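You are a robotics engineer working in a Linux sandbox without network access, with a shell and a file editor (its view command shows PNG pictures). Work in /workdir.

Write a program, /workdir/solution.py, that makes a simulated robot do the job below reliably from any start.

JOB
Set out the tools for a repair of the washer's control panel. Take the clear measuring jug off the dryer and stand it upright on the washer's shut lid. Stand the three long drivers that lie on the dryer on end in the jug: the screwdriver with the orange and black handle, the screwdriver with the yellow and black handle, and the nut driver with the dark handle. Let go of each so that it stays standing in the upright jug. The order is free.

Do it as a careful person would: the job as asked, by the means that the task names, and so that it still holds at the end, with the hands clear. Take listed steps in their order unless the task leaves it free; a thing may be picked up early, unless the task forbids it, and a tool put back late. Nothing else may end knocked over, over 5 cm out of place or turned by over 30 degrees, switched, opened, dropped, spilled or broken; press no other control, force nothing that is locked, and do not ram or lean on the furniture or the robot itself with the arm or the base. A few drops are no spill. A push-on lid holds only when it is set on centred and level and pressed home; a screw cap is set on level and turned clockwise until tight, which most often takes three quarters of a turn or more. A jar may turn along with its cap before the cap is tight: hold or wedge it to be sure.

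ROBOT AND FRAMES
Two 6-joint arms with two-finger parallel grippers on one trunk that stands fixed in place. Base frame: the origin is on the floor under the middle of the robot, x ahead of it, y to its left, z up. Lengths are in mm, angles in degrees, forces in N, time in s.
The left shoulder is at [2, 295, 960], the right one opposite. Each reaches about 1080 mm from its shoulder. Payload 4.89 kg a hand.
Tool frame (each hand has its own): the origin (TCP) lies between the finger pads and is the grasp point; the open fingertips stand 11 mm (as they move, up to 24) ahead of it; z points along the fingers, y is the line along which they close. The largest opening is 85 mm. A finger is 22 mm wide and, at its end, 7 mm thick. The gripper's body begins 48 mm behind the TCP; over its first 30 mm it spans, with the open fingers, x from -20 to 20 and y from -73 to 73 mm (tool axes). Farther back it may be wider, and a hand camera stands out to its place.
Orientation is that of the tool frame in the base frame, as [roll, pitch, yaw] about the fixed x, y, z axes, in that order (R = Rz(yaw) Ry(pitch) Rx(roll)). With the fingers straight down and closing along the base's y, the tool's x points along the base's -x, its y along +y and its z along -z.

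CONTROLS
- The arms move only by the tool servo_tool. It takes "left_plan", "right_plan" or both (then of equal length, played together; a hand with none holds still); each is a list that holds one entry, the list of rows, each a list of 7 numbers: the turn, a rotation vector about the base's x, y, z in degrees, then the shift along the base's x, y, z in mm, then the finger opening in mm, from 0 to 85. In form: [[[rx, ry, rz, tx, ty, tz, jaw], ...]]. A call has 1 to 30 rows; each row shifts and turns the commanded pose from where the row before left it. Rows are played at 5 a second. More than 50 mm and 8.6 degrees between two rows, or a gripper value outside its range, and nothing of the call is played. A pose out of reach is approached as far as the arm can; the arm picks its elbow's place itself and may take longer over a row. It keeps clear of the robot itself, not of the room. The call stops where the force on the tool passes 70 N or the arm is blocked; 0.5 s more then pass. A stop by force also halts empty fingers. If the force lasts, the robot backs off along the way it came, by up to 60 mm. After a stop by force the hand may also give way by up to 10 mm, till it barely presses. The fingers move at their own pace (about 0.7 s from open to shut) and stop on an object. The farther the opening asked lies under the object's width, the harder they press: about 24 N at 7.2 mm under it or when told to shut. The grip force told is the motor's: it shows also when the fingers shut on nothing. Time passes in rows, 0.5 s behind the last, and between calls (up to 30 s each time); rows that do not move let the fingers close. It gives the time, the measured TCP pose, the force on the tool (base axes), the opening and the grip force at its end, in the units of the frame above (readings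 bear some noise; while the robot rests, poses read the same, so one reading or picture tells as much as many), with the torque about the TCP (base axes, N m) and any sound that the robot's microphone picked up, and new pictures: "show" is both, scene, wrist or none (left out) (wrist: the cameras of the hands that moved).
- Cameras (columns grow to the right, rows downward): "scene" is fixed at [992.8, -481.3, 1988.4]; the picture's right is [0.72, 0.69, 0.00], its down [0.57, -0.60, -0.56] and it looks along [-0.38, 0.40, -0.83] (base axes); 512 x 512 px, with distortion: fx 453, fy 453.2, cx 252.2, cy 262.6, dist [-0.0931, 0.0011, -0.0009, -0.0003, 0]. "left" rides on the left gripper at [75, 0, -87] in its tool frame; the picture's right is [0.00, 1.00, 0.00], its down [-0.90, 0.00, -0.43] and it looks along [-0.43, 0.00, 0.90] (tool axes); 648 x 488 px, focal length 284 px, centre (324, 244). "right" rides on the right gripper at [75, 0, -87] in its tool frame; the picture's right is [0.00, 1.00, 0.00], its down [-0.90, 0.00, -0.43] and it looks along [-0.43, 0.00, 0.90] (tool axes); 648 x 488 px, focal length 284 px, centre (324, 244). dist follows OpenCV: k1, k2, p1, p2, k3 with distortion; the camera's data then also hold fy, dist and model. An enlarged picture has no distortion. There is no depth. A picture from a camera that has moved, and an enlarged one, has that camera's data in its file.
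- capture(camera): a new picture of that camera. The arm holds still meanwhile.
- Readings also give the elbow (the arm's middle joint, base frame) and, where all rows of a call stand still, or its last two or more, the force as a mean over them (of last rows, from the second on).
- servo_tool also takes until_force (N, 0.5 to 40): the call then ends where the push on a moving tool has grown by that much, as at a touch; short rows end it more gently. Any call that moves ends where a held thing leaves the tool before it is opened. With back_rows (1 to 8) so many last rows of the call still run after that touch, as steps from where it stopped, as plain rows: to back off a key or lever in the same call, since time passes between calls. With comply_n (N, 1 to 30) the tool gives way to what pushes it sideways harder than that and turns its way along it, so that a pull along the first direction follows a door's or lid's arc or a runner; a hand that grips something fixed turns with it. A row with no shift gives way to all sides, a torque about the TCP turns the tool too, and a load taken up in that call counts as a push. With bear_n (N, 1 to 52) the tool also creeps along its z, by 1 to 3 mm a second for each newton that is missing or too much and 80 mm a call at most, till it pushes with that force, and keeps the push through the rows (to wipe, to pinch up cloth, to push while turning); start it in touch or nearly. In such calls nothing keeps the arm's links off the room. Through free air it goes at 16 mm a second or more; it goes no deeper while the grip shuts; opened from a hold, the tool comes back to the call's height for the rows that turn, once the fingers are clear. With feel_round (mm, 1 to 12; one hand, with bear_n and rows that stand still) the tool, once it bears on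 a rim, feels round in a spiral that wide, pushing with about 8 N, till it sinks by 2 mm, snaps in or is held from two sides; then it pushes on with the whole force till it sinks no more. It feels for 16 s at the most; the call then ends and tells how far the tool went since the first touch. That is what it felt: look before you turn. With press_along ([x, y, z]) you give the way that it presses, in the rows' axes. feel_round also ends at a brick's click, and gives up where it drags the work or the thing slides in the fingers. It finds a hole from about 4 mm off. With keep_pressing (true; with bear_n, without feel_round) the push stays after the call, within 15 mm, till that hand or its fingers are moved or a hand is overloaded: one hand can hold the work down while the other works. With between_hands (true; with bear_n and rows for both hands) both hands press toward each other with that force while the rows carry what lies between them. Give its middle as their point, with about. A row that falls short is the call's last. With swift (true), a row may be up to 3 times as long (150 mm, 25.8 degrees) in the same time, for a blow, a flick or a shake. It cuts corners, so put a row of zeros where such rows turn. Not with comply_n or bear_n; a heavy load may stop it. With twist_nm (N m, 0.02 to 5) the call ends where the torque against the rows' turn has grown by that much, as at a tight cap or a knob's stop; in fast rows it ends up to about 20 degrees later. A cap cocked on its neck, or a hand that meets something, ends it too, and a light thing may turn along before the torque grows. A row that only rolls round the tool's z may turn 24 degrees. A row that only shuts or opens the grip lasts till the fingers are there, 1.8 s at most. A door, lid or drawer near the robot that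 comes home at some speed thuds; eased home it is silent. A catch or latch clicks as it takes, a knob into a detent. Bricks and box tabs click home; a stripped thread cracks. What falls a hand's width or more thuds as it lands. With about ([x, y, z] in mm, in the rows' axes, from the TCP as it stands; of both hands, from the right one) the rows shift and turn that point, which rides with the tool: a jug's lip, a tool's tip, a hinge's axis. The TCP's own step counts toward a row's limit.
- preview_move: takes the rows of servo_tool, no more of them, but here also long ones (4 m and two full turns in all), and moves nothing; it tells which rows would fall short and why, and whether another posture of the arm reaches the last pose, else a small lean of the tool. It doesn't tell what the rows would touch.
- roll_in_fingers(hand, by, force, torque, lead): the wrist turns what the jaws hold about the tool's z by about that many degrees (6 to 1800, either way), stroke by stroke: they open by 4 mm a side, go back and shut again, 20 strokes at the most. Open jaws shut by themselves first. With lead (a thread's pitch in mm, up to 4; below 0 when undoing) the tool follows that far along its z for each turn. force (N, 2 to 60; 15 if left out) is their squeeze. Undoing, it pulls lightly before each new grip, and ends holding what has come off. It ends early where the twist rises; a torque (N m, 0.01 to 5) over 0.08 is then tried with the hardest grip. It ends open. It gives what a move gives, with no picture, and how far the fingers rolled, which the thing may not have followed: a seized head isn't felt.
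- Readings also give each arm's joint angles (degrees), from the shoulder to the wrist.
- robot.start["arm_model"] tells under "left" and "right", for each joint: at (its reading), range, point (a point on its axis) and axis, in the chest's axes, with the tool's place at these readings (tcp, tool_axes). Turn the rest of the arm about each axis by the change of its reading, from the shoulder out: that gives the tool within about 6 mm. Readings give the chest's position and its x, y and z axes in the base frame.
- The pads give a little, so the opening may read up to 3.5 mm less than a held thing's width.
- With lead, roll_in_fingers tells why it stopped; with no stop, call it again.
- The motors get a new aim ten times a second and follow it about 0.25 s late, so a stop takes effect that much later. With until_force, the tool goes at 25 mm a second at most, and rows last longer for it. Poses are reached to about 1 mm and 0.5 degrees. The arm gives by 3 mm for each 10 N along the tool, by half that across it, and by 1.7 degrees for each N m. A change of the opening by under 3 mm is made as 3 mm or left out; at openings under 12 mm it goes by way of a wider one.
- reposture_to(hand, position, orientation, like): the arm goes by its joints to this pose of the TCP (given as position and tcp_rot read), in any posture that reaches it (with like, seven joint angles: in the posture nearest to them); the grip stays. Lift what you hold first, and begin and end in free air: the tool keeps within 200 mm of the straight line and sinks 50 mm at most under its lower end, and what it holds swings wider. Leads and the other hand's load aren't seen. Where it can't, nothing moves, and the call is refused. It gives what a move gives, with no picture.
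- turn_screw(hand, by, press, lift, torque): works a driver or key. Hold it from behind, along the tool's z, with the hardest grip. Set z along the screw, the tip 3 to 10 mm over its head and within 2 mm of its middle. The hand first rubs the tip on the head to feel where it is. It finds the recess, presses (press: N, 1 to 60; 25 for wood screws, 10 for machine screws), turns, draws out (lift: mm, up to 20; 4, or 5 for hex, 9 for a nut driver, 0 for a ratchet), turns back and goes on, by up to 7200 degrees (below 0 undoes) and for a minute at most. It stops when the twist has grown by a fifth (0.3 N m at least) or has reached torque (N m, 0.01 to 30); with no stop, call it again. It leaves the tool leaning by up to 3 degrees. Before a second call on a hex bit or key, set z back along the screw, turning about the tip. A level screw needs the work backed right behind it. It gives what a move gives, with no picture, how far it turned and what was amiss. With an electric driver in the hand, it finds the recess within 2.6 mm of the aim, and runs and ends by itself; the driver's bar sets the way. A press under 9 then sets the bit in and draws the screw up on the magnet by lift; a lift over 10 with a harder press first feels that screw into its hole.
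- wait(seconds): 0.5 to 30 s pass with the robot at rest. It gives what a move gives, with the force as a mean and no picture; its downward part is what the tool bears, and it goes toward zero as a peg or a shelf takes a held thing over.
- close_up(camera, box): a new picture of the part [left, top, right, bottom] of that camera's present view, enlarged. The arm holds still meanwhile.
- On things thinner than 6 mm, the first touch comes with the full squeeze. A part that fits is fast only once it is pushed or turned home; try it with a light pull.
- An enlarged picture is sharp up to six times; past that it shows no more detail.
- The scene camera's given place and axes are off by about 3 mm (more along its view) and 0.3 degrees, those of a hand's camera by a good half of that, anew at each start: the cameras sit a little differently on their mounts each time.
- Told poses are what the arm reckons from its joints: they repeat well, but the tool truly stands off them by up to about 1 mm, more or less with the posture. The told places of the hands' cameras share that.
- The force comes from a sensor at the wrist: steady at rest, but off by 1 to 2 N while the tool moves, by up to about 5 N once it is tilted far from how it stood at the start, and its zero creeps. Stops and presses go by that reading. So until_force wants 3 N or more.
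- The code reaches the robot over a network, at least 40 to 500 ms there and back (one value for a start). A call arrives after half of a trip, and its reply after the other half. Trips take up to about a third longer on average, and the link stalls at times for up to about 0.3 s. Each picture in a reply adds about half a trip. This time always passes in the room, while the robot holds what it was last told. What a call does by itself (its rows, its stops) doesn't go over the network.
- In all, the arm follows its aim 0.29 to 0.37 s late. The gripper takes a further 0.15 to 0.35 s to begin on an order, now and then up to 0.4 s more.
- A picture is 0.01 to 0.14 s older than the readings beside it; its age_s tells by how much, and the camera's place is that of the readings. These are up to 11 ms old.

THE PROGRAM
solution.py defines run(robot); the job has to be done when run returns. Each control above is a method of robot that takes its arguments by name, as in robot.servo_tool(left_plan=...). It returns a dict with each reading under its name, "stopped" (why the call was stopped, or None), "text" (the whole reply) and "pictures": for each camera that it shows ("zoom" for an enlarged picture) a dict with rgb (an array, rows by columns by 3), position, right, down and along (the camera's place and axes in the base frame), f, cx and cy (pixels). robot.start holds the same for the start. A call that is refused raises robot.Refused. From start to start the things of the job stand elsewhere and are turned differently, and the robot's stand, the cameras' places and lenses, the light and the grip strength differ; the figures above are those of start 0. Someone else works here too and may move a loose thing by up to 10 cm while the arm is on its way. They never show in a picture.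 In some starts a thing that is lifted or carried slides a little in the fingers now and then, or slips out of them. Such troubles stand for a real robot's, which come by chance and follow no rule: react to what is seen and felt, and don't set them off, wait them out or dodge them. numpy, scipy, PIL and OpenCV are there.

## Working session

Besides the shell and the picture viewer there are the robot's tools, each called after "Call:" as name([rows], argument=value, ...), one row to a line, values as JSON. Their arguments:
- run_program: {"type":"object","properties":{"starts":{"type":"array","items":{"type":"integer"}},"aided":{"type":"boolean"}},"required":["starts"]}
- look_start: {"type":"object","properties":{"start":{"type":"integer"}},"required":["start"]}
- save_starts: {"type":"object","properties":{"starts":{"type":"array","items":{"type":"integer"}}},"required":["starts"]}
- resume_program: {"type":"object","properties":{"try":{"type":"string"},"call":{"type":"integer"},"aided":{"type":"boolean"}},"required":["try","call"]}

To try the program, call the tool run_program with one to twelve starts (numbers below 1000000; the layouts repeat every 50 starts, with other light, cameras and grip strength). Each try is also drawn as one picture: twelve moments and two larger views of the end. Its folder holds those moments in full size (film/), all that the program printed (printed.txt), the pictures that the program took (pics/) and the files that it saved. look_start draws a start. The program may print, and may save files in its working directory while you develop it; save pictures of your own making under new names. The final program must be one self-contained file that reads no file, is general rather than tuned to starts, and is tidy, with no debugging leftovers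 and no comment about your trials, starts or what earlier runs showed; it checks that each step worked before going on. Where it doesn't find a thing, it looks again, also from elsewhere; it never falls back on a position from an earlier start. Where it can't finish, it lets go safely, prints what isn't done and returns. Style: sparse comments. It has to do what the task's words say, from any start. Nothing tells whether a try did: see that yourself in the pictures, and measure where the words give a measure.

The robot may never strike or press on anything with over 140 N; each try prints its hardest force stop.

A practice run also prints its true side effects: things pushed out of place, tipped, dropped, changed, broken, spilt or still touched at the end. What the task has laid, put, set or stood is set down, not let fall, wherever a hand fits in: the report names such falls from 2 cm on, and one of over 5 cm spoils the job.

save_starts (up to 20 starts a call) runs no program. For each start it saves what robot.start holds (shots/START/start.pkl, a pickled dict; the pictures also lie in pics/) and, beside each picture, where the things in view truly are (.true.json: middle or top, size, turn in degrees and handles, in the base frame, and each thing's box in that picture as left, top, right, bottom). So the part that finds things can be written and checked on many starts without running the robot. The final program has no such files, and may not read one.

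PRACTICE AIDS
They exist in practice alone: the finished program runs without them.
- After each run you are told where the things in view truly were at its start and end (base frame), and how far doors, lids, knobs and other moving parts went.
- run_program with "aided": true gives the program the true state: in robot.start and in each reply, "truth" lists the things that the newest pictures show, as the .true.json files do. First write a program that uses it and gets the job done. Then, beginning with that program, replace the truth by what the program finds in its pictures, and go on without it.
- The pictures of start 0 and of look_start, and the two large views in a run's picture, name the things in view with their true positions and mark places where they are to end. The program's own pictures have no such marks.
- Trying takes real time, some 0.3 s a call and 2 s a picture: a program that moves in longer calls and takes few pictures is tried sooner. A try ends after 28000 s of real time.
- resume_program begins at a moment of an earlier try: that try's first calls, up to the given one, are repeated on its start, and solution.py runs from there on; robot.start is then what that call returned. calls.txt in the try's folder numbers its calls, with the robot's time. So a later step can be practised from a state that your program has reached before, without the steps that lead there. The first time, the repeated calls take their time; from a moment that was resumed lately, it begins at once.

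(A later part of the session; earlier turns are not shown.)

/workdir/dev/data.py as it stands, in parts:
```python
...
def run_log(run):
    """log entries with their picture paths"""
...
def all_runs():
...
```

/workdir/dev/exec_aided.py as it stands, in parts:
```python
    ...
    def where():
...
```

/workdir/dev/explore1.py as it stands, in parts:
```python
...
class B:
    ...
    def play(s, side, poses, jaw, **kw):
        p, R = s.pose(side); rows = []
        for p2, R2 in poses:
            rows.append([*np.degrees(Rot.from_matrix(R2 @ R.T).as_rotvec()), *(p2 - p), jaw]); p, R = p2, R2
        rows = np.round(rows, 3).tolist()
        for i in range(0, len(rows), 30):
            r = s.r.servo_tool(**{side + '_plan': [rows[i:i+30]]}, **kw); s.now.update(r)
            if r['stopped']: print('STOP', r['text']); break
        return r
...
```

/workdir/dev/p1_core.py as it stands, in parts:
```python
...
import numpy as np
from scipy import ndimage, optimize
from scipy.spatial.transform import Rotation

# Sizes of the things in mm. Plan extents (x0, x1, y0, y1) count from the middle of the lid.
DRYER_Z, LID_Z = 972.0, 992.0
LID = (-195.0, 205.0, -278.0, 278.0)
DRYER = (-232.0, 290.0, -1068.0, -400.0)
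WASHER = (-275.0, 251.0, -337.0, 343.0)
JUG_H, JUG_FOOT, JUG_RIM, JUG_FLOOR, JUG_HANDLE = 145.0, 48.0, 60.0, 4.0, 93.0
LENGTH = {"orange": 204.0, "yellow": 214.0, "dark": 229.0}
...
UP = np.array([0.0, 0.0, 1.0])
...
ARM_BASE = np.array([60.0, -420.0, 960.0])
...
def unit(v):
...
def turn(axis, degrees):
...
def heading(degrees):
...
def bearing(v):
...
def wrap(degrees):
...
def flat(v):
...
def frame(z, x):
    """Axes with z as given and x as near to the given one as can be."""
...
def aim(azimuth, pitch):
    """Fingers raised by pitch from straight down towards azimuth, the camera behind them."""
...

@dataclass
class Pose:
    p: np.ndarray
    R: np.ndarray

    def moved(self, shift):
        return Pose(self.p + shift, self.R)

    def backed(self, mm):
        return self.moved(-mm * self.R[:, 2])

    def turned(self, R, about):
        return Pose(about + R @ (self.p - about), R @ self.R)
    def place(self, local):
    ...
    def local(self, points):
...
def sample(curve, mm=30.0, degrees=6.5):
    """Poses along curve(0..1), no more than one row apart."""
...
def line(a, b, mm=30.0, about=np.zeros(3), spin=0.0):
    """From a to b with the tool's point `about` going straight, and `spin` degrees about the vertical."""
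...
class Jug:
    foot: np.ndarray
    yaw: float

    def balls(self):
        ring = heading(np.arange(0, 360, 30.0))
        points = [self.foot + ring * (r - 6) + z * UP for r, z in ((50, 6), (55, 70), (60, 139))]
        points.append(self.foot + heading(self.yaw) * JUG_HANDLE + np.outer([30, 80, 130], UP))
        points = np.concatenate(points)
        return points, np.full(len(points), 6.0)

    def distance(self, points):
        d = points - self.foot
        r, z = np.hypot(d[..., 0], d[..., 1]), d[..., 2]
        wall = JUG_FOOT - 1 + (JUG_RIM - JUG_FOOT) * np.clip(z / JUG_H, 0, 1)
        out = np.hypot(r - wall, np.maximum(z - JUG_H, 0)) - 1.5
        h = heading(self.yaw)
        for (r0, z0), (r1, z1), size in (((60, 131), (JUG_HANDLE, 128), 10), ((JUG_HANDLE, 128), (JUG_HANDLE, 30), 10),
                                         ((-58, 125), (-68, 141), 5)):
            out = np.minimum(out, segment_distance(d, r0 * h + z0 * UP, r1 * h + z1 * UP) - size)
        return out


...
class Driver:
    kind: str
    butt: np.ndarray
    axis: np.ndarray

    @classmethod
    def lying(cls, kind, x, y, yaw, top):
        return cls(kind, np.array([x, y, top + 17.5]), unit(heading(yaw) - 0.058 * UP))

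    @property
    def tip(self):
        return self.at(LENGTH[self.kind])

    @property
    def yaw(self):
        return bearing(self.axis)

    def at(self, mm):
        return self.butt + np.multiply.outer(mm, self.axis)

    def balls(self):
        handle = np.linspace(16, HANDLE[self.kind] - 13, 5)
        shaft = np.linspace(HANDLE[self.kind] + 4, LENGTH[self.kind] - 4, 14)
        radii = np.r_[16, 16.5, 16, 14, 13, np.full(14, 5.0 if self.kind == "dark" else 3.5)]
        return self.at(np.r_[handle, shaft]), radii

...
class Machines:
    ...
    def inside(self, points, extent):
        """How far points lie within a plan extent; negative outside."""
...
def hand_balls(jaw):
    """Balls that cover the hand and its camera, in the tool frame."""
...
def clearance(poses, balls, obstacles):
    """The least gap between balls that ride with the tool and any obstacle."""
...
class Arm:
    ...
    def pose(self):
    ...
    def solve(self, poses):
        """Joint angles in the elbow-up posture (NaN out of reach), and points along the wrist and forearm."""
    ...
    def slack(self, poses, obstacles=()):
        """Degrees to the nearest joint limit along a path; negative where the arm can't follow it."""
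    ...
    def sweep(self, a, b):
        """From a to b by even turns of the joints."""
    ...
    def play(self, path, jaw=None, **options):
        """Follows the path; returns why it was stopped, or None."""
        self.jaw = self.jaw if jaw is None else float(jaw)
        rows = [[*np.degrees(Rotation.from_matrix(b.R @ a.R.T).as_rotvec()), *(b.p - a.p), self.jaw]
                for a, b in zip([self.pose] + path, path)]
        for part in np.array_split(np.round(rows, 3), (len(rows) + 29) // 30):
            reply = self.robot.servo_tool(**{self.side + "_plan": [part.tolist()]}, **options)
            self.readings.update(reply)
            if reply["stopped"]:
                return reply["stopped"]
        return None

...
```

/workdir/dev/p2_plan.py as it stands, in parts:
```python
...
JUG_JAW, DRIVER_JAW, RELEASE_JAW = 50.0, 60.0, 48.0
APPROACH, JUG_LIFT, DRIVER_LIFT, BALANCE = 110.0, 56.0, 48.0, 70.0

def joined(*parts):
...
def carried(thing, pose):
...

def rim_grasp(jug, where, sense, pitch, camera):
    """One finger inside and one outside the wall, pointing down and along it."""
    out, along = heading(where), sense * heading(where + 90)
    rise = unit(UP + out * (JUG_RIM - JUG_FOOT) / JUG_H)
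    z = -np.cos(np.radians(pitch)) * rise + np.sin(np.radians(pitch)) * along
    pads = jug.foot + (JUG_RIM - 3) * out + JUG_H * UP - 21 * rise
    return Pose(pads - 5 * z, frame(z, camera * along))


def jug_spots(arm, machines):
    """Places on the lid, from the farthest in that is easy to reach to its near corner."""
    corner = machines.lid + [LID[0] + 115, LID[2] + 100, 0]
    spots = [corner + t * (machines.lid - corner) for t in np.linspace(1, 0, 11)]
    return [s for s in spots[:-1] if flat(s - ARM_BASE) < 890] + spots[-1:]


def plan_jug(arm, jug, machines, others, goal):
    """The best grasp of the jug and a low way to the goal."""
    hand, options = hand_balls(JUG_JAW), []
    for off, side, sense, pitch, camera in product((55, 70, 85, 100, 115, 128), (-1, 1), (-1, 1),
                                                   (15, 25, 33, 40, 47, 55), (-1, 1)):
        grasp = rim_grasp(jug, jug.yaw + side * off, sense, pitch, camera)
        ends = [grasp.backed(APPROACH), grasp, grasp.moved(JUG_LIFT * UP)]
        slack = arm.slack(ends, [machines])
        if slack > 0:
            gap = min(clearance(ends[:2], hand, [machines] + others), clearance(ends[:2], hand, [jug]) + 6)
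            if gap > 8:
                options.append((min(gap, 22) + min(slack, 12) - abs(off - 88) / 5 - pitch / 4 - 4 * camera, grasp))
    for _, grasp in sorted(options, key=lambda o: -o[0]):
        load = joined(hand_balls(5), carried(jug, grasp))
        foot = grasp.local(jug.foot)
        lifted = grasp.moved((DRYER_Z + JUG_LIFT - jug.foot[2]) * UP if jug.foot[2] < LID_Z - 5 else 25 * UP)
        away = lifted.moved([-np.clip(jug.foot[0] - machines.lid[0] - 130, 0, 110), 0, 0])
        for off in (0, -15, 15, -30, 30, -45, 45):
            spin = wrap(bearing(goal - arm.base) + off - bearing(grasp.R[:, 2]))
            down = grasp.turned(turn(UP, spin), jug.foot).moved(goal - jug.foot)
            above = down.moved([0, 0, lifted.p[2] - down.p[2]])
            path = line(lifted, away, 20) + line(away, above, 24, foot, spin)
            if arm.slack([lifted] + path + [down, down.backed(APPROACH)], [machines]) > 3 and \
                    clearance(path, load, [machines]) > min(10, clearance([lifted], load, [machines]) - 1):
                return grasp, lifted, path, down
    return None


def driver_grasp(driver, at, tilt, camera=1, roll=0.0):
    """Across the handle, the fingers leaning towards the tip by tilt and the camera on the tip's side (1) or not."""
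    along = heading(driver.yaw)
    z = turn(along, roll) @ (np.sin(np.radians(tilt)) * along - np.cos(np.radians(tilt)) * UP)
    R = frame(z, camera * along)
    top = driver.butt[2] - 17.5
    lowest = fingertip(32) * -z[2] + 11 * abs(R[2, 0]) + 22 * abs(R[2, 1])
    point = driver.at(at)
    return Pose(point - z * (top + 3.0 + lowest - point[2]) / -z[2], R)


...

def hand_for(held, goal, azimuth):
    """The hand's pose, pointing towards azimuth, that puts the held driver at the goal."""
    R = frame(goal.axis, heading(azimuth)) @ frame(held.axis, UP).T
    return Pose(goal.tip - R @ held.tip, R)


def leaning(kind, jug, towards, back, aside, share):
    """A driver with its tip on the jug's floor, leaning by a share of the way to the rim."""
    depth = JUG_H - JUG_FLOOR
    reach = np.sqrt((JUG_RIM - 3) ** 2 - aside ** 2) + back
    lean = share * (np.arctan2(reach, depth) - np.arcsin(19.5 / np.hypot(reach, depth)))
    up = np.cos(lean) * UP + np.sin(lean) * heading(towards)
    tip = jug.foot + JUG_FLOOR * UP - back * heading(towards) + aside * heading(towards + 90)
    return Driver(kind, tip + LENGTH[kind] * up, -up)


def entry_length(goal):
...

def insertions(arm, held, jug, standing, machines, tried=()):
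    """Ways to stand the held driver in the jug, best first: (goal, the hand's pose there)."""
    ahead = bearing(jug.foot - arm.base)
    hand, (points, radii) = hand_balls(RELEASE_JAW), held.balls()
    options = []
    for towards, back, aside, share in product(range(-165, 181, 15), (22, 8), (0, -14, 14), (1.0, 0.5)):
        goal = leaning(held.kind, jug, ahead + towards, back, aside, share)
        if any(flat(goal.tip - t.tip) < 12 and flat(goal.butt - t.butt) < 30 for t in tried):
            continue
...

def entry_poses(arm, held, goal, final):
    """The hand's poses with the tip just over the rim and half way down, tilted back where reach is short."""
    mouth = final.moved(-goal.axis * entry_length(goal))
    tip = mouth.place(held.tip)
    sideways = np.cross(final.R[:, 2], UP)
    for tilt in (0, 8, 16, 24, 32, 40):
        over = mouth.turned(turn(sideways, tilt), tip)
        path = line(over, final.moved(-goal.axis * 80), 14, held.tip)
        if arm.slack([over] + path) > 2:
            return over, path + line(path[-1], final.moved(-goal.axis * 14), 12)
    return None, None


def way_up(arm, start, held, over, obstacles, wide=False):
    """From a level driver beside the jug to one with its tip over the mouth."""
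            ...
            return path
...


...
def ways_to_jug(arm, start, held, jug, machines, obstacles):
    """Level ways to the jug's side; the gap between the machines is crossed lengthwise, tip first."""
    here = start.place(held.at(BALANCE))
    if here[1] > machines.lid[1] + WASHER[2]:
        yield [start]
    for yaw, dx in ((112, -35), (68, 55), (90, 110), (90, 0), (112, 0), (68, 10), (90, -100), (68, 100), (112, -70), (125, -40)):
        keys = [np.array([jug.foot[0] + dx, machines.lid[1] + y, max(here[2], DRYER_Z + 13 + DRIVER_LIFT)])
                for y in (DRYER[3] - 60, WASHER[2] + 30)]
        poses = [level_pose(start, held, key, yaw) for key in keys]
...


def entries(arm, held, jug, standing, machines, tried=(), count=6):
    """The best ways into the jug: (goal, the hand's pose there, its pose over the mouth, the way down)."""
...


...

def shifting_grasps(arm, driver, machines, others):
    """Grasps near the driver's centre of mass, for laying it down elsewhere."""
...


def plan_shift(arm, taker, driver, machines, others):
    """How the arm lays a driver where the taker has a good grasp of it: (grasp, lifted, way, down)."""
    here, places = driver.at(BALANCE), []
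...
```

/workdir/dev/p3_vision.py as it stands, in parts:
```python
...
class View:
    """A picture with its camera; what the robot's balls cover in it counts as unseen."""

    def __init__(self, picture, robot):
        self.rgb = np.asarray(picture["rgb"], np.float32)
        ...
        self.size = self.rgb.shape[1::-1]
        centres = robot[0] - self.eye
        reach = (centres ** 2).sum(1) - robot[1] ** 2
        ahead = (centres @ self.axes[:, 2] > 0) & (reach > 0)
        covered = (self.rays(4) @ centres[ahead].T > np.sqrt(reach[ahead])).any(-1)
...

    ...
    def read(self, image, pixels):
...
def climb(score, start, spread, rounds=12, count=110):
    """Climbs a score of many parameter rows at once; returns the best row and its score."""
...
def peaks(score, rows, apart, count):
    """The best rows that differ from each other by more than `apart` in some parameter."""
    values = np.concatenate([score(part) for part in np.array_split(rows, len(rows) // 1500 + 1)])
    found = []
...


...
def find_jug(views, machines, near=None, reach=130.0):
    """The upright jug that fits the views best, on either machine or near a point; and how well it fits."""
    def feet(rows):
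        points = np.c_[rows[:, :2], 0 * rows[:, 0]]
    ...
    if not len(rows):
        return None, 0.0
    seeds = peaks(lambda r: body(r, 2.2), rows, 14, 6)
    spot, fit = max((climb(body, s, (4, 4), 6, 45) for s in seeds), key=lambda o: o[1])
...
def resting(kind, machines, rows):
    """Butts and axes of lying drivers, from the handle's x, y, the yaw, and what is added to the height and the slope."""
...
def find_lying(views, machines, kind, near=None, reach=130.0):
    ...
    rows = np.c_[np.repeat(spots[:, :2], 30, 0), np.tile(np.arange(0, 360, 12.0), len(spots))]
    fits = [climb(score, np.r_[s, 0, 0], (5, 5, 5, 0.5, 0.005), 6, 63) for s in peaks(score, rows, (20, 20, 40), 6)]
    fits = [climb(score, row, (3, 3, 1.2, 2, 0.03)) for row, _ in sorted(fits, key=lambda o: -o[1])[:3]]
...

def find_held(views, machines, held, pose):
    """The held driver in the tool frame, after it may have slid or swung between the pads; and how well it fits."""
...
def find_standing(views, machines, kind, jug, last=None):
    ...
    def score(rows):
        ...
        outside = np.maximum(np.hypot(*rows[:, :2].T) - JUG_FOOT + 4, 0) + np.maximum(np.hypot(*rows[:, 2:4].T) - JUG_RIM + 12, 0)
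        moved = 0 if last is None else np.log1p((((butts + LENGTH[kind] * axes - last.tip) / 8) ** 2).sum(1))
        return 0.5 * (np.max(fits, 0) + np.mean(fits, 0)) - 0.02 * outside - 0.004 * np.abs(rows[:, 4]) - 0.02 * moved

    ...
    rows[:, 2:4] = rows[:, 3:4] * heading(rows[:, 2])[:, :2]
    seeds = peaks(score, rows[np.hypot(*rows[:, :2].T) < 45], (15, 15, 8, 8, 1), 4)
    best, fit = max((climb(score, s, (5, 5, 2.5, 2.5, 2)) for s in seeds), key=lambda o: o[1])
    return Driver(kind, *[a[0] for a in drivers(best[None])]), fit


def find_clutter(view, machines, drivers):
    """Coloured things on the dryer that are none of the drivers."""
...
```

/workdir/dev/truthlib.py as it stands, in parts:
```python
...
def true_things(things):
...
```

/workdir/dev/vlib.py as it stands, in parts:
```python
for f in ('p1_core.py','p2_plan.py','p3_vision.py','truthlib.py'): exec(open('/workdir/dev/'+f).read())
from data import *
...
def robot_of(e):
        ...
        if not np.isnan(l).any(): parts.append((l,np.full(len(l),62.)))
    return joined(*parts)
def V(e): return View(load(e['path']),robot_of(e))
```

View /tmp/m2.png

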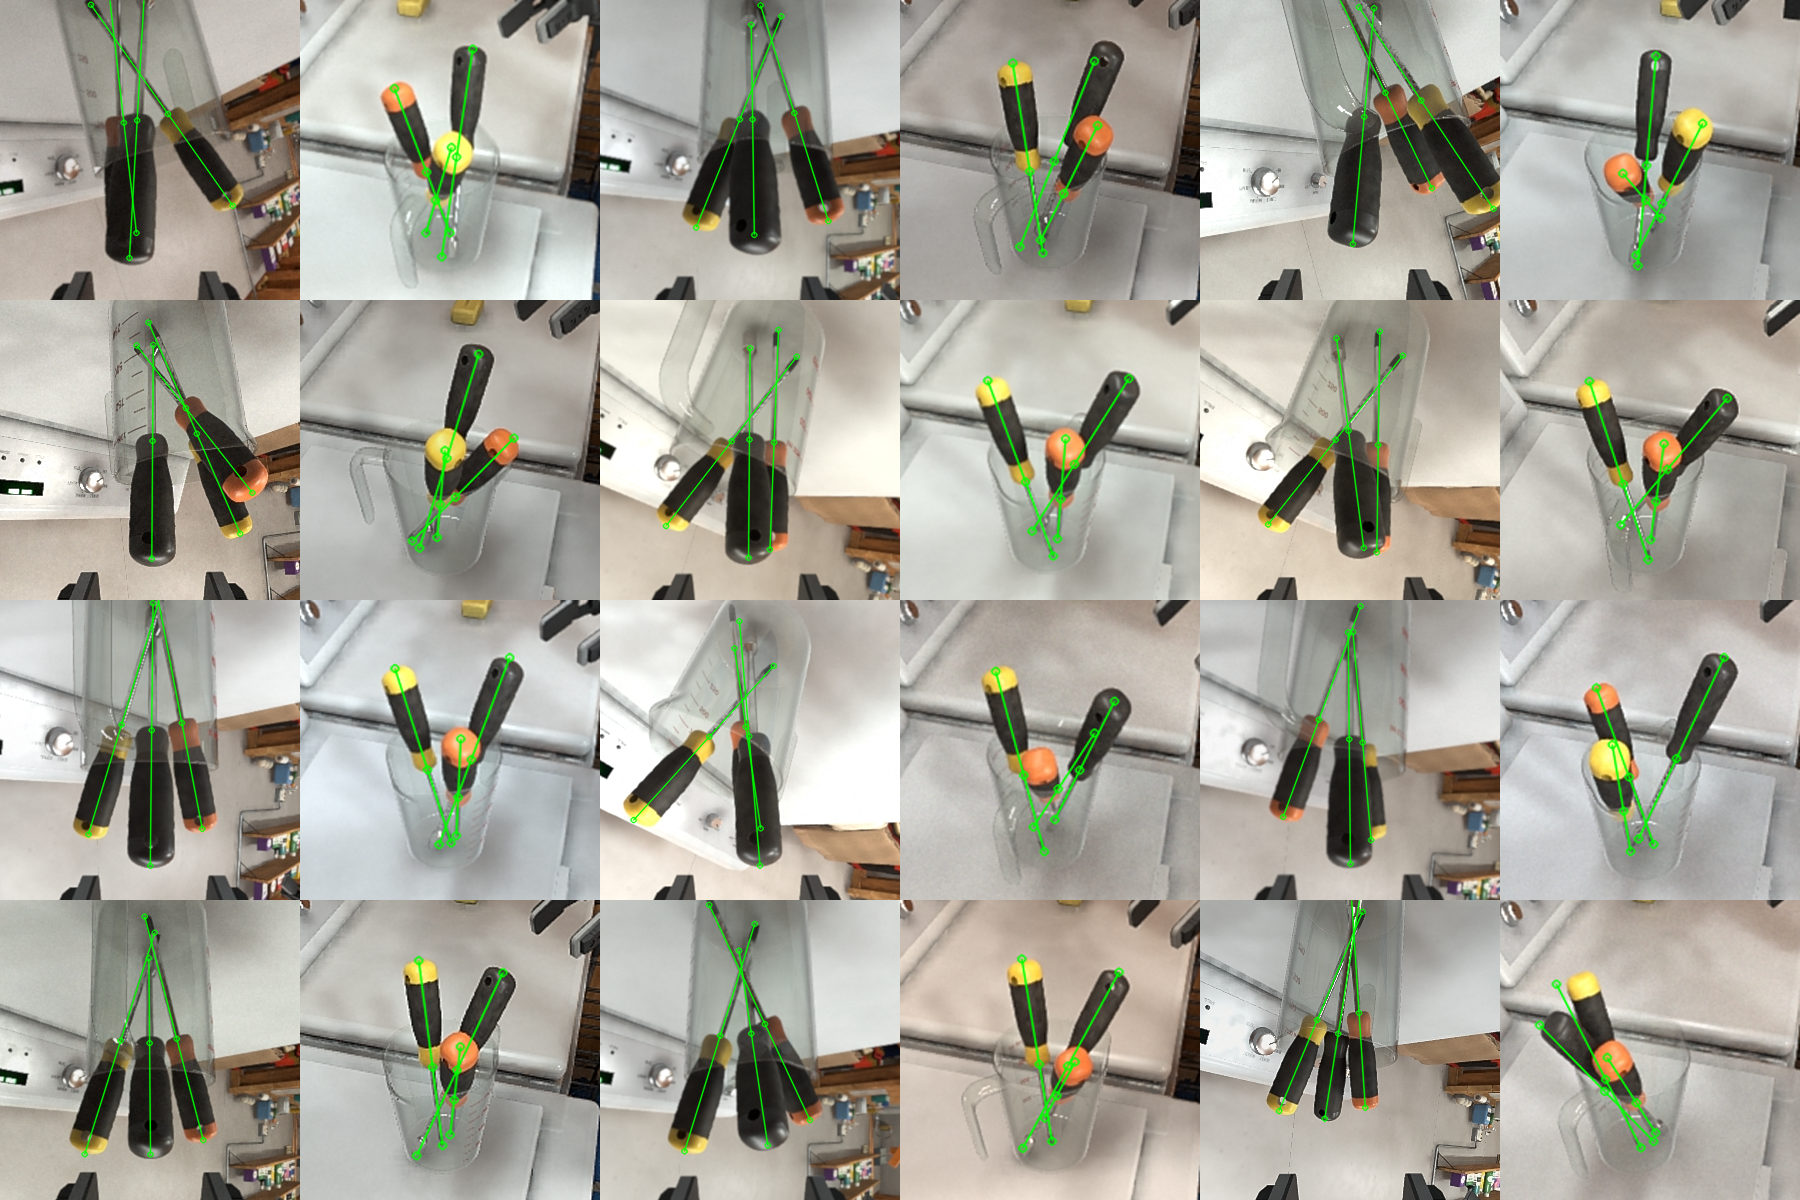

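```bash
cd /workdir/dev && cat > t19.py <<'E'
from vlib import *
def looking(eye,target,side):
    R=frame(target-eye,side*UP)@turn([0,1,0],25.5)
    return Pose(eye-R@[75,0,-87],R)
L=Arm(None,'left',{}); Rr=Arm(None,'right',{})
for lid in ((683,299),(733,299),(733,549),(683,549),(683,424)):
    M=Machines(np.array([*lid,LID_Z])); g=jug_spots(Rr,M)[0]
    print(lid,g)
    for side in (-1,1):
        for h in (330,400):
            print('  ',side,h,[ (az,round(L.slack([looking(g+340*heading(az)+h*UP,g+130*UP,side)],[M]))) for az in (75,90,105,120,135,150,165,180)])
q=looking(g+340*heading(120)+330*UP,g+130*UP,-1); print(q.p-g,q.R,L.solve([q])[0], q.R@[-.43,0,.9])
E
python3 t19.py
```

```text
(683, 299) [651.  227.8 992. ]
   -1 330 [(75, -1), (90, 30), (105, 33), (120, 31), (135, 32), (150, 29), (165, 26), (180, 32)]
   -1 400 [(75, -1), (90, 10), (105, 37), (120, 39), (135, 40), (150, 36), (165, 34), (180, 38)]
   1 330 [(75, -1), (90, 14), (105, 7), (120, -1), (135, -7), (150, -11), (165, -1), (180, -6)]
   1 400 [(75, -1), (90, 15), (105, 9), (120, 3), (135, -2), (150, -4), (165, -1), (180, -1)]
(733, 299) [685.  192.2 992. ]
   -1 330 [(75, -1), (90, 25), (105, 32), (120, 31), (135, 33), (150, 34), (165, 33), (180, 40)]
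   -1 400 [(75, -1), (90, -2), (105, 33), (120, 39), (135, 41), (150, 41), (165, 40), (180, 45)]
   1 330 [(75, -1), (90, 10), (105, 2), (120, -7), (135, -17), (150, -14), (165, -5), (180, -5)]
   1 400 [(75, -1), (90, 10), (105, 5), (120, -3), (135, -10), (150, -11), (165, 0), (180, 0)]
(733, 549) [653. 371. 992.]
   -1 330 [(75, -1), (90, 6), (105, 36), (120, 33), (135, 31), (150, 31), (165, 24), (180, 23)]
   -1 400 [(75, -1), (90, -1), (105, 21), (120, 40), (135, 39), (150, 40), (165, 32), (180, 30)]
   1 330 [(75, -1), (90, -1), (105, 16), (120, 9), (135, 2), (150, -2), (165, -16), (180, -1)]
   1 400 [(75, -1), (90, -1), (105, 17), (120, 11), (135, 6), (150, 3), (165, -1), (180, -1)]
(683, 549) [603. 371. 992.]
   -1 330 [(75, -1), (90, 22), (105, 37), (120, 34), (135, 32), (150, 28), (165, 17), (180, 14)]
   -1 400 [(75, -1), (90, -1), (105, 31), (120, 41), (135, 39), (150, 34), (165, 25), (180, 23)]
   1 330 [(75, -1), (90, 15), (105, 20), (120, 14), (135, 10), (150, 3), (165, -1), (180, -1)]
   1 400 [(75, -1), (90, -1), (105, 21), (120, 16), (135, 13), (150, 1), (165, -1), (180, -1)]
(683, 424) [611.  263.8 992. ]
   -1 330 [(75, 2), (90, 35), (105, 34), (120, 32), (135, 31), (150, 23), (165, 18), (180, 24)]
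   -1 400 [(75, -1), (90, 18), (105, 40), (120, 39), (135, 39), (150, 31), (165, 27), (180, 31)]
   1 330 [(75, -1), (90, 19), (105, 13), (120, 7), (135, 4), (150, -1), (165, -1), (180, -6)]
   1 400 [(75, -1), (90, 21), (105, 15), (120, 10), (135, 8), (150, -6), (165, -1), (180, -4)]
[-114.6  198.5  299.9] [[-0.4  0.9  0.3]
 [ 0.7  0.5 -0.5]
 [-0.6 -0.  -0.8]] [[ -42.8  -12.1   82.5   61.9   56.9 -105.3]] [ 0.4 -0.7 -0.5]
```

```bash
cd /workdir/dev && mkdir -p old && cp p1_core.py p2_plan.py p3_vision.py old/ && python3 - <<'E'
import re
def sub(path, old, new):
    s=open(path).read(); assert s.count(old)==1,(path,old,s.count(old)); open(path,'w').write(s.replace(old,new))
def between(path, start, end, new):
    s=open(path).read(); i=s.index(start); j=s.index(end,i) if end else len(s); open(path,'w').write(s[:i]+new+s[j:])

# ---- core
sub('p1_core.py','''    foot: np.ndarray
    yaw: float

''','''    foot: np.ndarray
    yaw: float

    @property
    def middle(self):
        return self.foot

''')
sub('p1_core.py','''    @property
    def yaw(self):
        return bearing(self.axis)
''','''    @property
    def middle(self):
        return self.at(50)

    @property
    def yaw(self):
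        return bearing(self.axis)
''')
sub('p1_core.py','''np.full(14, 5.0 if self.kind == "dark" else 3.5)]''','''np.full(13, 4.0), 7.0 if self.kind == "dark" else 4.0]''')
sub('p1_core.py','''@dataclass
class Machines:''','''@dataclass
class Body:
    """An arm with its hand, as balls."""
    centres: np.ndarray
    radii: np.ndarray

    def distance(self, points):
        return (cdist(points.reshape(-1, 3), self.centres) - self.radii).min(1).reshape(points.shape[:-1])


@dataclass
class Machines:''')
sub('p1_core.py','''from scipy import ndimage, optimize
''','''from scipy import ndimage
from scipy.spatial.distance import cdist
''')
sub('p1_core.py','''    @property
    def force(self):
        return np.array(self.readings[self.side + "_force"], float)
''','''    @property
    def body(self):
        points, radii = hand_balls(self.width)
        links = self.solve([self.pose])[1][0]
        links = links[~np.isnan(links).any(1)]
        return Body(np.r_[self.pose.place(points), links], np.r_[radii, np.full(len(links), 62.0)])
''')
between('p1_core.py','''        rows = [[*np.degrees(Rotation.from_matrix(b.R''','''        for part in''','''        rows = []
        for a, b in zip([self.pose] + path, path):
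            spin, shift = np.degrees(Rotation.from_matrix(b.R @ a.R.T).as_rotvec()), b.p - a.p
            parts = int(max(np.linalg.norm(spin) / 8.4, np.linalg.norm(shift) / 48)) + 1
            rows += [[*spin / parts, *shift / parts, self.jaw]] * parts
''')

# ---- planning
sub('p2_plan.py','APPROACH, JUG_LIFT, DRIVER_LIFT, BALANCE = 110.0, 56.0, 48.0, 70.0','APPROACH, JUG_LIFT, JUG_HOP, DRIVER_LIFT, BALANCE = 110.0, 26.0, 56.0, 48.0, 70.0')
sub('p2_plan.py','''def rim_grasp(''','''def looking(eye, target):
    """The hand's pose that aims its camera, hanging under it, from the eye at the target."""
    R = frame(target - eye, -UP) @ turn([0, 1, 0], 25.5)
    return Pose(eye - R @ [75, 0, -87], R)


def plan_travel(arm, start, goal, jaw, obstacles):
    """A way for the empty hand, raised as far as it has to be."""
    def raised(pose, mm):
        return [pose.moved(mm * UP - 0.4 * mm * unit((pose.p - arm.base) * [1, 1, 0]))] * (mm > 0)

    hand, best, widest = hand_balls(jaw), None, 2.0
    home = Pose(arm.base + [400, 130, 470] * arm.mirror, aim(0, 10))
    need = min(30.0, clearance([start, goal], hand, obstacles) - 3)
    for via, first, last in sorted(product((0, 1), (0, 60, 130, 210), (0, 60, 130, 210)), key=lambda o: 300 * o[0] + o[1] + o[2]):
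        keys = [start] + raised(start, first) + [home] * via + raised(goal, last) + [goal]
        if np.isnan(arm.solve(keys)[0]).any():
            continue
        path = [q for a, b in zip(keys, keys[1:]) for q in arm.sweep(a, b)]
        links = arm.solve(path)[1]
        gap = min([clearance(path, hand, obstacles)] + [o.distance(links).min() - 40 for o in obstacles])
        if gap > need:
            return path
        if gap > widest:
            best, widest = path, gap
    return best


def rim_grasp(''')
between('p2_plan.py','def jug_spots(','def driver_grasp(','''def jug_spot(machines):
    """The place on the lid that is farthest in and still easy to reach."""
    corner = machines.lid + [LID[0] + 115, LID[2] + 100, 0]
    spots = [corner + t * (machines.lid - corner) for t in np.linspace(1, 0, 11)]
    return next((s for s in spots if flat(s - ARM_BASE) < 890), corner)


def jug_routes(jug, goal, machines, others):
    """Ways for the jug's foot, low over the tops; first those that keep off the edges and go round other things."""
    routes = []
    for via in [(jug.foot + goal) / 2, *machines.spots(50)]:
        legs = [np.linspace(a, b, int(flat(b - a) / 10) + 1, endpoint=False) for a, b in ((jug.foot, via), (via, goal))]
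        points = np.r_[legs[0], legs[1], goal[None]] * [1, 1, 0] + (DRYER_Z + 15) * UP
        over = np.any([o.distance(points) < JUG_FOOT + 12 for o in others] + [np.zeros(len(points), bool)], 0)
        edge = machines.inside(points, (DRYER[0], WASHER[1] - 90, DRYER[2], WASHER[3])) < 60
        step = (machines.inside(points, DRYER) < 30) & (machines.inside(points, LID) < 30)
        height = np.where(machines.inside(points, LID) > -JUG_FOOT - 20, LID_Z, DRYER_Z) + JUG_LIFT
        height = np.maximum(height, over * (DRYER_Z + JUG_HOP))
        index = np.arange(len(points))
        points[:, 2] = (height - 10 * np.maximum(np.abs(index - index[:, None]) - 1, 0)).max(1)
        routes.append((len(points) + 6 * over.sum() + 4 * edge.sum() + 2 * step.sum(), points))
    return [points for _, points in sorted(routes, key=lambda o: o[0])]


def jug_grasps(arm, jug, machines, others):
    """Grasps of the jug's wall, best first."""
    hand, options = hand_balls(JUG_JAW), []
    for off, side, sense, pitch, camera in product((40, 55, 70, 85, 100, 115, 128, 145), (-1, 1), (-1, 1),
                                                   (5, 15, 25, 33, 40, 47, 55), (-1, 1)):
        grasp = rim_grasp(jug, jug.yaw + side * off, sense, pitch, camera)
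        ends = [grasp.backed(APPROACH), grasp, grasp.moved(JUG_HOP * UP)]
        slack = arm.slack(ends, [machines])
        if slack > 0:
            gap = min(clearance(ends[:2], hand, [machines] + others), clearance(ends[:2], hand, [jug]) + 6)
            if gap > 8:
                options.append((min(gap, 22) + min(slack, 12) - abs(off - 88) / 5 - abs(pitch - 15) / 4 - 4 * camera, grasp))
    return [grasp for _, grasp in sorted(options, key=lambda o: -o[0])]


def plan_jug(arm, jug, machines, others, goal):
    """How to move the jug to the goal: (grasp, way, the hand's pose at the goal)."""
    routes, grasps = jug_routes(jug, goal, machines, others), jug_grasps(arm, jug, machines, others)
    for choice, grasp in product((routes[:3], routes[3:30:3]), grasps[:40]):
        load, foot = joined(hand_balls(5), carried(jug, grasp)), grasp.local(jug.foot)
        for route, off in product(choice, (0, -15, 15, -30, 30, -45, 45)):
            spin = wrap(bearing(goal - arm.base) + off - bearing(grasp.R[:, 2]))

            def curve(t):
                R = turn(UP, spin * t) @ grasp.R
                return Pose([np.interp(t, np.linspace(0, 1, len(route)), c) for c in route.T] - R @ foot, R)
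            down = grasp.turned(turn(UP, spin), jug.foot).moved(goal - jug.foot)
            if arm.slack([down, down.backed(APPROACH)], [machines]) > 3:
                path, room = [curve(0)] + sample(curve, 22), [machines] + others
                if arm.slack([grasp] + path + [down], [machines]) > 0 and \\
                        clearance(path, load, room) > min(10, clearance(path[:1], load, room) - 1):
                    return grasp, path, down
    return None


''')
sub('p2_plan.py','''    top = driver.butt[2] - 17.5
''','')
sub('p2_plan.py','''    point = driver.at(at)
    return Pose(point - z * (top + 3.0 + lowest - point[2]) / -z[2], R)''','''    height = 17.5 - 0.058 * at
    return Pose(driver.at(at) - z * (3.0 + lowest - height) / -z[2], R)''')
between('p2_plan.py','def hand_for(','def leaning(','''def hand_for(held, goal, pointing):
    """The hand's pose that puts the held driver at the goal, with the fingers pointing about as given."""
    R = frame(goal.axis, pointing) @ frame(held.axis, UP).T
    return Pose(goal.tip - R @ held.tip, R)


''')
between('p2_plan.py','def insertions(','def entry_poses(','''def insertions(arm, held, jug, standing, room, tried):
    """Ways to stand the held driver in the jug, best first: (goal, the hand's pose there).

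    The shafts all pass the jug's middle on the same side, so that they miss each other."""
    ahead = bearing(jug.foot - arm.base)
    hand, radii = hand_balls(RELEASE_JAW), held.balls()[1]
    options = []
    for towards, back, aside, share in product(range(-165, 181, 15), (22, 8), (15, 24, 0, -15), (1.0, 0.5)):
        goal = leaning(held.kind, jug, ahead + towards, back, aside, share)
        if any(flat(goal.tip - t.tip) < 12 and flat(goal.butt - t.butt) < 30 for t in tried):
            continue
        points, slides = goal.balls()[0], np.arange(0, entry_length(goal), 12.0)
        way = points - np.multiply.outer(slides, goal.axis)[:, None]
        gap = min([(o.distance(way) - radii).min() for o in standing], default=20.0)
        merit = min(gap, 10) * 3 + 70 * share + back / 8 - abs(aside - 15) / 3
        if len(standing) < 2:
            merit -= abs(abs(towards) - 62) / 5
        if gap > -4:
            options.append((merit, goal))
    ranked = []
    for merit, goal in sorted(options, key=lambda o: -o[0]):
        if len(ranked) > 150:
            break
        for off in (0, -18, 18, -36, 36, -54, 54):
            final = hand_for(held, goal, heading(ahead + off))
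            ends = [final.moved(-goal.axis * 90), final, final.backed(40), final.backed(90)]
            slack = arm.slack(ends, room)
            if slack > 0:
                gap = min(clearance(ends, hand, standing + room), clearance(ends, hand, [jug]) + 4)
                if gap > 2:
                    ranked.append((merit + min(gap, 18) * 1.5 + min(slack, 8) - abs(off) / 9, goal, final))
    return [(goal, final) for _, goal, final in sorted(ranked, key=lambda o: -o[0])]


''')
between('p2_plan.py','def entry_poses(','def way_up(','''def way_down(arm, held, goal, final):
    """From the tip just over the rim to just over the floor; tilted back at first where reach is short."""
    mouth = final.moved(-goal.axis * entry_length(goal))
    tip = mouth.place(held.tip)
    sideways = np.cross(final.R[:, 2], UP)
    for tilt in (0, 8, 16, 24, 32, 40):
        over = mouth.turned(turn(sideways, tilt), tip)
        path = [over] + line(over, final.moved(-goal.axis * 80), 5, held.tip)
        if arm.slack(path) > 2:
            return path + line(path[-1], final.moved(-goal.axis * 20), 4)
    return None


''')
sub('p2_plan.py','''    if here[1] > machines.lid[1] + WASHER[2]:
        yield [start]
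''','''    if here[1] > machines.lid[1] + WASHER[2]:
        yield [start]
    if abs((start.R @ held.axis)[2]) > 0.6:
        return
''')
between('p2_plan.py','def entries(','def shifting_grasps(','''def entries(arm, held, jug, standing, room, tried):
    """The best ways into the jug: (goal, the hand's pose there, the way down)."""
    found = []
    for goal, final in insertions(arm, held, jug, standing, room, tried):
        down = way_down(arm, held, goal, final) if sum(flat(goal.butt - other.butt) < 35 for other, *_ in found) < 2 else None
        if down and clearance(down, held.balls(), standing) > -4:
            found.append((goal, final, down))
            if len(found) == 6:
                break
    return found


def plan_carry(arm, start, held, jug, standing, machines, others, tried=()):
    """From a lifted driver to one over the jug's mouth: (goal, the hand's pose there, level way, way up)."""
    room = [machines] + [o for o in others if isinstance(o, Body)]
    ways_in = entries(arm, held, jug, standing, room, tried)
    levels = sorted(ways_to_jug(arm, start, held, jug, machines, others), key=len) if ways_in else []
    for wide, starts in ((False, levels), (True, levels), (True, [[start]])):
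        for (goal, final, down), level in product(ways_in, starts):
            up = way_up(arm, level[-1], held, down[0], [machines] + others, wide)
            if up:
                return goal, final, level, up
    return None


''')
sub('p2_plan.py','(grasp, lifted, way, down)."""','(grasp, way, the hand\'s pose there)."""')
sub('p2_plan.py','return grasp, lifted, path, down\n        goals','return grasp, [lifted] + path, down\n        goals')

# ---- vision
sub('p3_vision.py','''    """A picture with its camera; what the robot's balls cover in it counts as unseen."""

    def __init__(self, picture, robot):''','''    """A hand's picture with its camera; what the arms cover in it counts as unseen."""

    def __init__(self, picture, arms):''')
sub('p3_vision.py','''        centres = robot[0] - self.eye
        reach = (centres ** 2).sum(1) - robot[1] ** 2
''','''        centres = np.concatenate([arm.centres for arm in arms]) - self.eye
        reach = (centres ** 2).sum(1) - np.concatenate([arm.radii for arm in arms]) ** 2
''')
sub('p3_vision.py','''        return None, 0.0
''','''        return None, 0.0, 0.0
''')
sub('p3_vision.py','''and how well it fits."""
    def feet(''','''and how well it and its handle fit."""
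    def feet(''')
between('p3_vision.py','''    fits = [climb(score, np.r_[s, 0, 0]''','def find_held(','''    fits = [climb(score, s, (5, 5, 5), 7, 63) for s in peaks(score, rows, (20, 20, 40), 6)]
    found = []
    for row, fit in sorted(fits, key=lambda o: -o[1])[:3]:
        flat_on_top = np.r_[row, 0, 0]
        raised, better = climb(score, flat_on_top, (3, 3, 1.2, 2, 0.03))
        butts, axes = resting(kind, machines, (raised if better > fit + 0.07 else flat_on_top)[None])
        found.append((Driver(kind, butts[0], axes[0]), better))
    return sorted(found, key=lambda o: -o[1])


''')
between('p3_vision.py','''        moved = 0 if last is None''','''        return 0.5 * (np.max(fits, 0) + np.mean(fits, 0)) - 0.02 * outside''','''        moved = 0 if last is None else np.log1p((((butts + LENGTH[kind] * axes - last.tip) / 10) ** 2).sum(1)) + \\
            np.log1p((((butts - last.butt) / 20) ** 2).sum(1))
''')
sub('p3_vision.py','''(15, 15, 8, 8, 1), 4)
''','''(15, 15, 8, 8, 1), 4)
    if last is not None:
        seeds.append(np.r_[(last.tip - jug.foot)[:2], (last.at(LENGTH[kind] - 148) - jug.foot)[:2], 0])
''')
E
sed -i 's/^    return joined(\*parts)/    return [Body(*joined(*parts))]/' vlib.py
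cat > t20.py <<'E'
from vlib import *
for run in all_runs():
    out=run[-7:]
    for e in run_log(run):
        if e['tag']=='overview':
            T=true_things(e['truth']); v=V(e); M=Machines(T['machines'].lid+[8,-5,0])
            C=find_clutter(v,M,[T[k] for k in LENGTH]); s=T['soap']; c=(s.a+s.b)/2
            out+=' | '+' '.join('%s L%.0f r%.0f'%(((x.a+x.b)/2-c)[:2],np.linalg.norm(x.a-x.b),x.radius) for x in C)
    print(out)
E
python3 t20.py; python3 t15.py
```

```text
('at', 'dark') 11 ok 11 mean [-0.6 -0.1  0.4 -0.8  0.7] sd [1.2 1.4 0.  0.8 0.2] max [3.1 2.3 0.4 2.1 0.7] fit 0.63 0.79 t 0.26 absent max 0.00
('at', 'orange') 21 ok 21 mean [ 0.5 -0.4  0.4 -0.2 -0.1] sd [1.9 0.8 0.1 0.6 0.1] max [3.7 2.8 0.7 1.2 0.5] fit 0.61 0.90 t 0.26 absent max 0.00
('at', 'yellow') 15 ok 15 mean [-0.4 -0.3 -0.2 -0.1 -0. ] sd [1.6 0.9 1.4 0.7 0.2] max [4.3 1.7 3.9 1.7 0.8] fit 0.62 0.92 t 0.25 absent max 0.00
('back', 'dark') 18 ok 2 mean [2.4 1.1 0.4 0.1 0.7] sd [0.9 0.6 0.  1.2 0. ] max [3.3 1.6 0.4 1.3 0.7] fit 0.43 0.58 t 0.27 absent max 0.47
     bad: rt1 v0.8 d510 y-125 f0.48 | rt2 v0.7 d430 y-20 f0.42 | t10 v0.7 d124 y-127 f0.42 | t17 v0.0 d375 y61 f0.46 | rt7 v0.0 d576 y72 f0.47
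('back', 'orange') 18 ok 16 mean [-0.2 -0.6  0.4 -0.5 -0.2] sd [2.4 1.7 0.  0.6 0.3] max [4.7 3.3 0.4 1.3 1.4] fit 0.69 0.81 t 0.27 absent max 0.13
     bad: t13 v0.8 d7 y-172 f0.36
('back', 'yellow') 18 ok 6 mean [-2.5  0.3 -0.1 -0.1  0.5] sd [1.6 1.8 1.2 0.9 1.3] max [5.8 3.7 2.7 1.7 3.5] fit 0.49 0.79 t 0.25 absent max 0.44
('overview', 'dark') 52 ok 43 mean [ 0.1 -1.   0.4 -0.2  0.7] sd [1.6 1.6 0.1 0.8 0.2] max [4.3 4.6 0.4 1.7 1.5] fit 0.61 0.82 t 0.27 absent max 0.44
('overview', 'orange') 52 ok 26 mean [-0.6 -0.6  0.4 -0.3 -0.1] sd [2.2 2.2 0.  1.  0. ] max [5.4 4.  0.4 2.4 0.1] fit 0.59 0.76 t 0.28 absent max 0.47
     bad: t10 v-1.0 d469 y-147 f0.47 | t16 v-1.0 d479 y173 f0.46
('overview', 'yellow') 52 ok 43 mean [-1.5 -0.3  0.3 -0.6 -0. ] sd [2.8 1.8 0.4 1.  0.5] max [7.3 5.3 2.3 2.6 3. ] fit 0.56 0.76 t 0.27 absent max 0.20
('pre', 'dark') 20 ok 20 mean [-0.8 -0.4  0.2 -0.1  1. ] sd [1.8 1.7 0.5 1.1 1.4] max [5.4 3.5 1.4 2.6 3.5] fit 0.62 0.78 t 0.25 absent max 0.00
('pre', 'orange') 36 ok 36 mean [ 1.1 -0.7  0.4  0.1 -0.1] sd [1.4 1.  0.2 0.5 0. ] max [5.4 3.3 0.8 1.2 0.3] fit 0.75 0.89 t 0.22 absent max 0.00
('pre', 'yellow') 27 ok 27 mean [ 0.3 -0.2  0.2 -0.  -0.4] sd [1.7 1.4 0.6 0.7 1.2] max [4.1 3.6 1.8 2.4 6.3] fit 0.68 0.82 t 0.23 absent max 0.00Traceback (most recent call last):
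  File "/workdir/dev/t20.py", line 7, in <module>
    C=find_clutter(v,M,[T[k] for k in LENGTH]); s=T['soap']; c=(s.a+s.b)/2
                                                  ~^^^^^^^^
KeyError: 'soap'
```

```bash
cd /workdir/dev && cat > ed.py <<'E'
def sub(path, old, new):
    s=open(path).read(); assert s.count(old)==1,(path,old,s.count(old)); open(path,'w').write(s.replace(old,new))
def between(path, start, end, new):
    s=open(path).read(); i=s.index(start); j=s.index(end,i) if end else len(s); open(path,'w').write(s[:i]+new+s[j:])
E
python3 - <<'E'
from ed import *
between('p3_vision.py','''        flat_on_top = np.r_''','''        found.append(''','''        row = np.r_[row, 0, 0]
        raised, better = climb(score, row, (3, 3, 1.2, 2, 0.03))
        propped = better > fit + 0.05 and (raised[3] > 6 or abs(raised[4]) > 0.13)
        butts, axes = resting(kind, machines, (raised if propped else row)[None])
''')
E
sed -i "s/s=T\['soap'\]/s=true_things(run_log(run)[-1]['truth'])['soap']/" t20.py; python3 t20.py; grep -l '"dist"' ../shots/*/pics/000_{left,right}.json | wc -l
```

```text
_start0 | [ 0.5 -2.5] L30 r38 | [-1.  -2.5] L27 r40 | [-1.  -2.5] L27 r40
_start1 | [ 6. -3.] L36 r37 | [ 4.5 -3. ] L33 r38 | [ 4.5 -3. ] L33 r38
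_start2 | [-3.  2.] L30 r37 | [-4.5  2. ] L27 r38 | [-6.  2.] L30 r37
_start3 | [0. 2.] L30 r37 | [1.5 2. ] L27 r38 | [1.5 2. ] L27 r38 | [1.5 2. ] L27 r38 | [1.5 2. ] L27 r38 | [1.5 2. ] L27 r38
_start4 | [ 0. -3.] L30 r37 | [ 0. -3.] L30 r37 | [ 0. -3.] L30 r37 | [ 0. -3.] L30 r37 | [ 0. -3.] L30 r37 | [ 0. -3.] L30 r37 | [ 0. -3.] L30 r37 | [ 0. -3.] L30 r37
_start5 | [5.  0.5] L27 r40 | [5.  0.5] L27 r40 | [3.5 0.5] L30 r38 | [ 5. -1.] L30 r40
start10 | [0. 3.] L30 r37 | [1.5 3. ] L27 r38 | [1.5 3. ] L27 r38
start11 | [-3.  -1.5] L33 r37 | [-3.  -1.5] L33 r37 | [-3.  0.] L36 r37
start12 | [ 3. -3.] L36 r37 | [ 3. -3.] L36 r37 | [ 3. -3.] L36 r37 | [ 3.  -1.5] L39 r37
start13 | [ 1.5 -1. ] L33 r38 | [ 0. -1.] L36 r37 | [ 0. -1.] L36 r37 | [ 1.5 -1. ] L33 r38 | [ 0. -1.] L36 r37
start14 | [ 3. -1.] L36 r37 | [ 1.5 -1. ] L33 r38 | [ 3. -1.] L36 r37
start15 | [-1.  2.] L24 r40 | [-1.   3.5] L27 r40 | [-1.  2.] L24 r40
start16 | [ 3. -2.] L36 r37 | [ 4.5 -2. ] L33 r38 | [ 4.5 -3.5] L30 r38 | [ 4.5 -2. ] L33 r38
start17 | [0.  3.5] L33 r37
_start6 | [-1.5  5. ] L21 r38 | [-1.5  6.5] L24 r38 | [-1.5  6.5] L24 r38 | [-1.5  6.5] L24 r38
_start7 | [ 1.5 -1. ] L33 r36 | [ 0. -1.] L30 r37 | [0.  0.5] L33 r37
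_start8 | [3. 4.] L36 r37 | [1.5 4. ] L33 r38 | [3. 4.] L36 r37
_start9 | [ 1.5 -0.5] L36 r36 | [1.5 1. ] L27 r38 | [1.5 1. ] L27 r38 | [0. 1.] L30 r37
0
```

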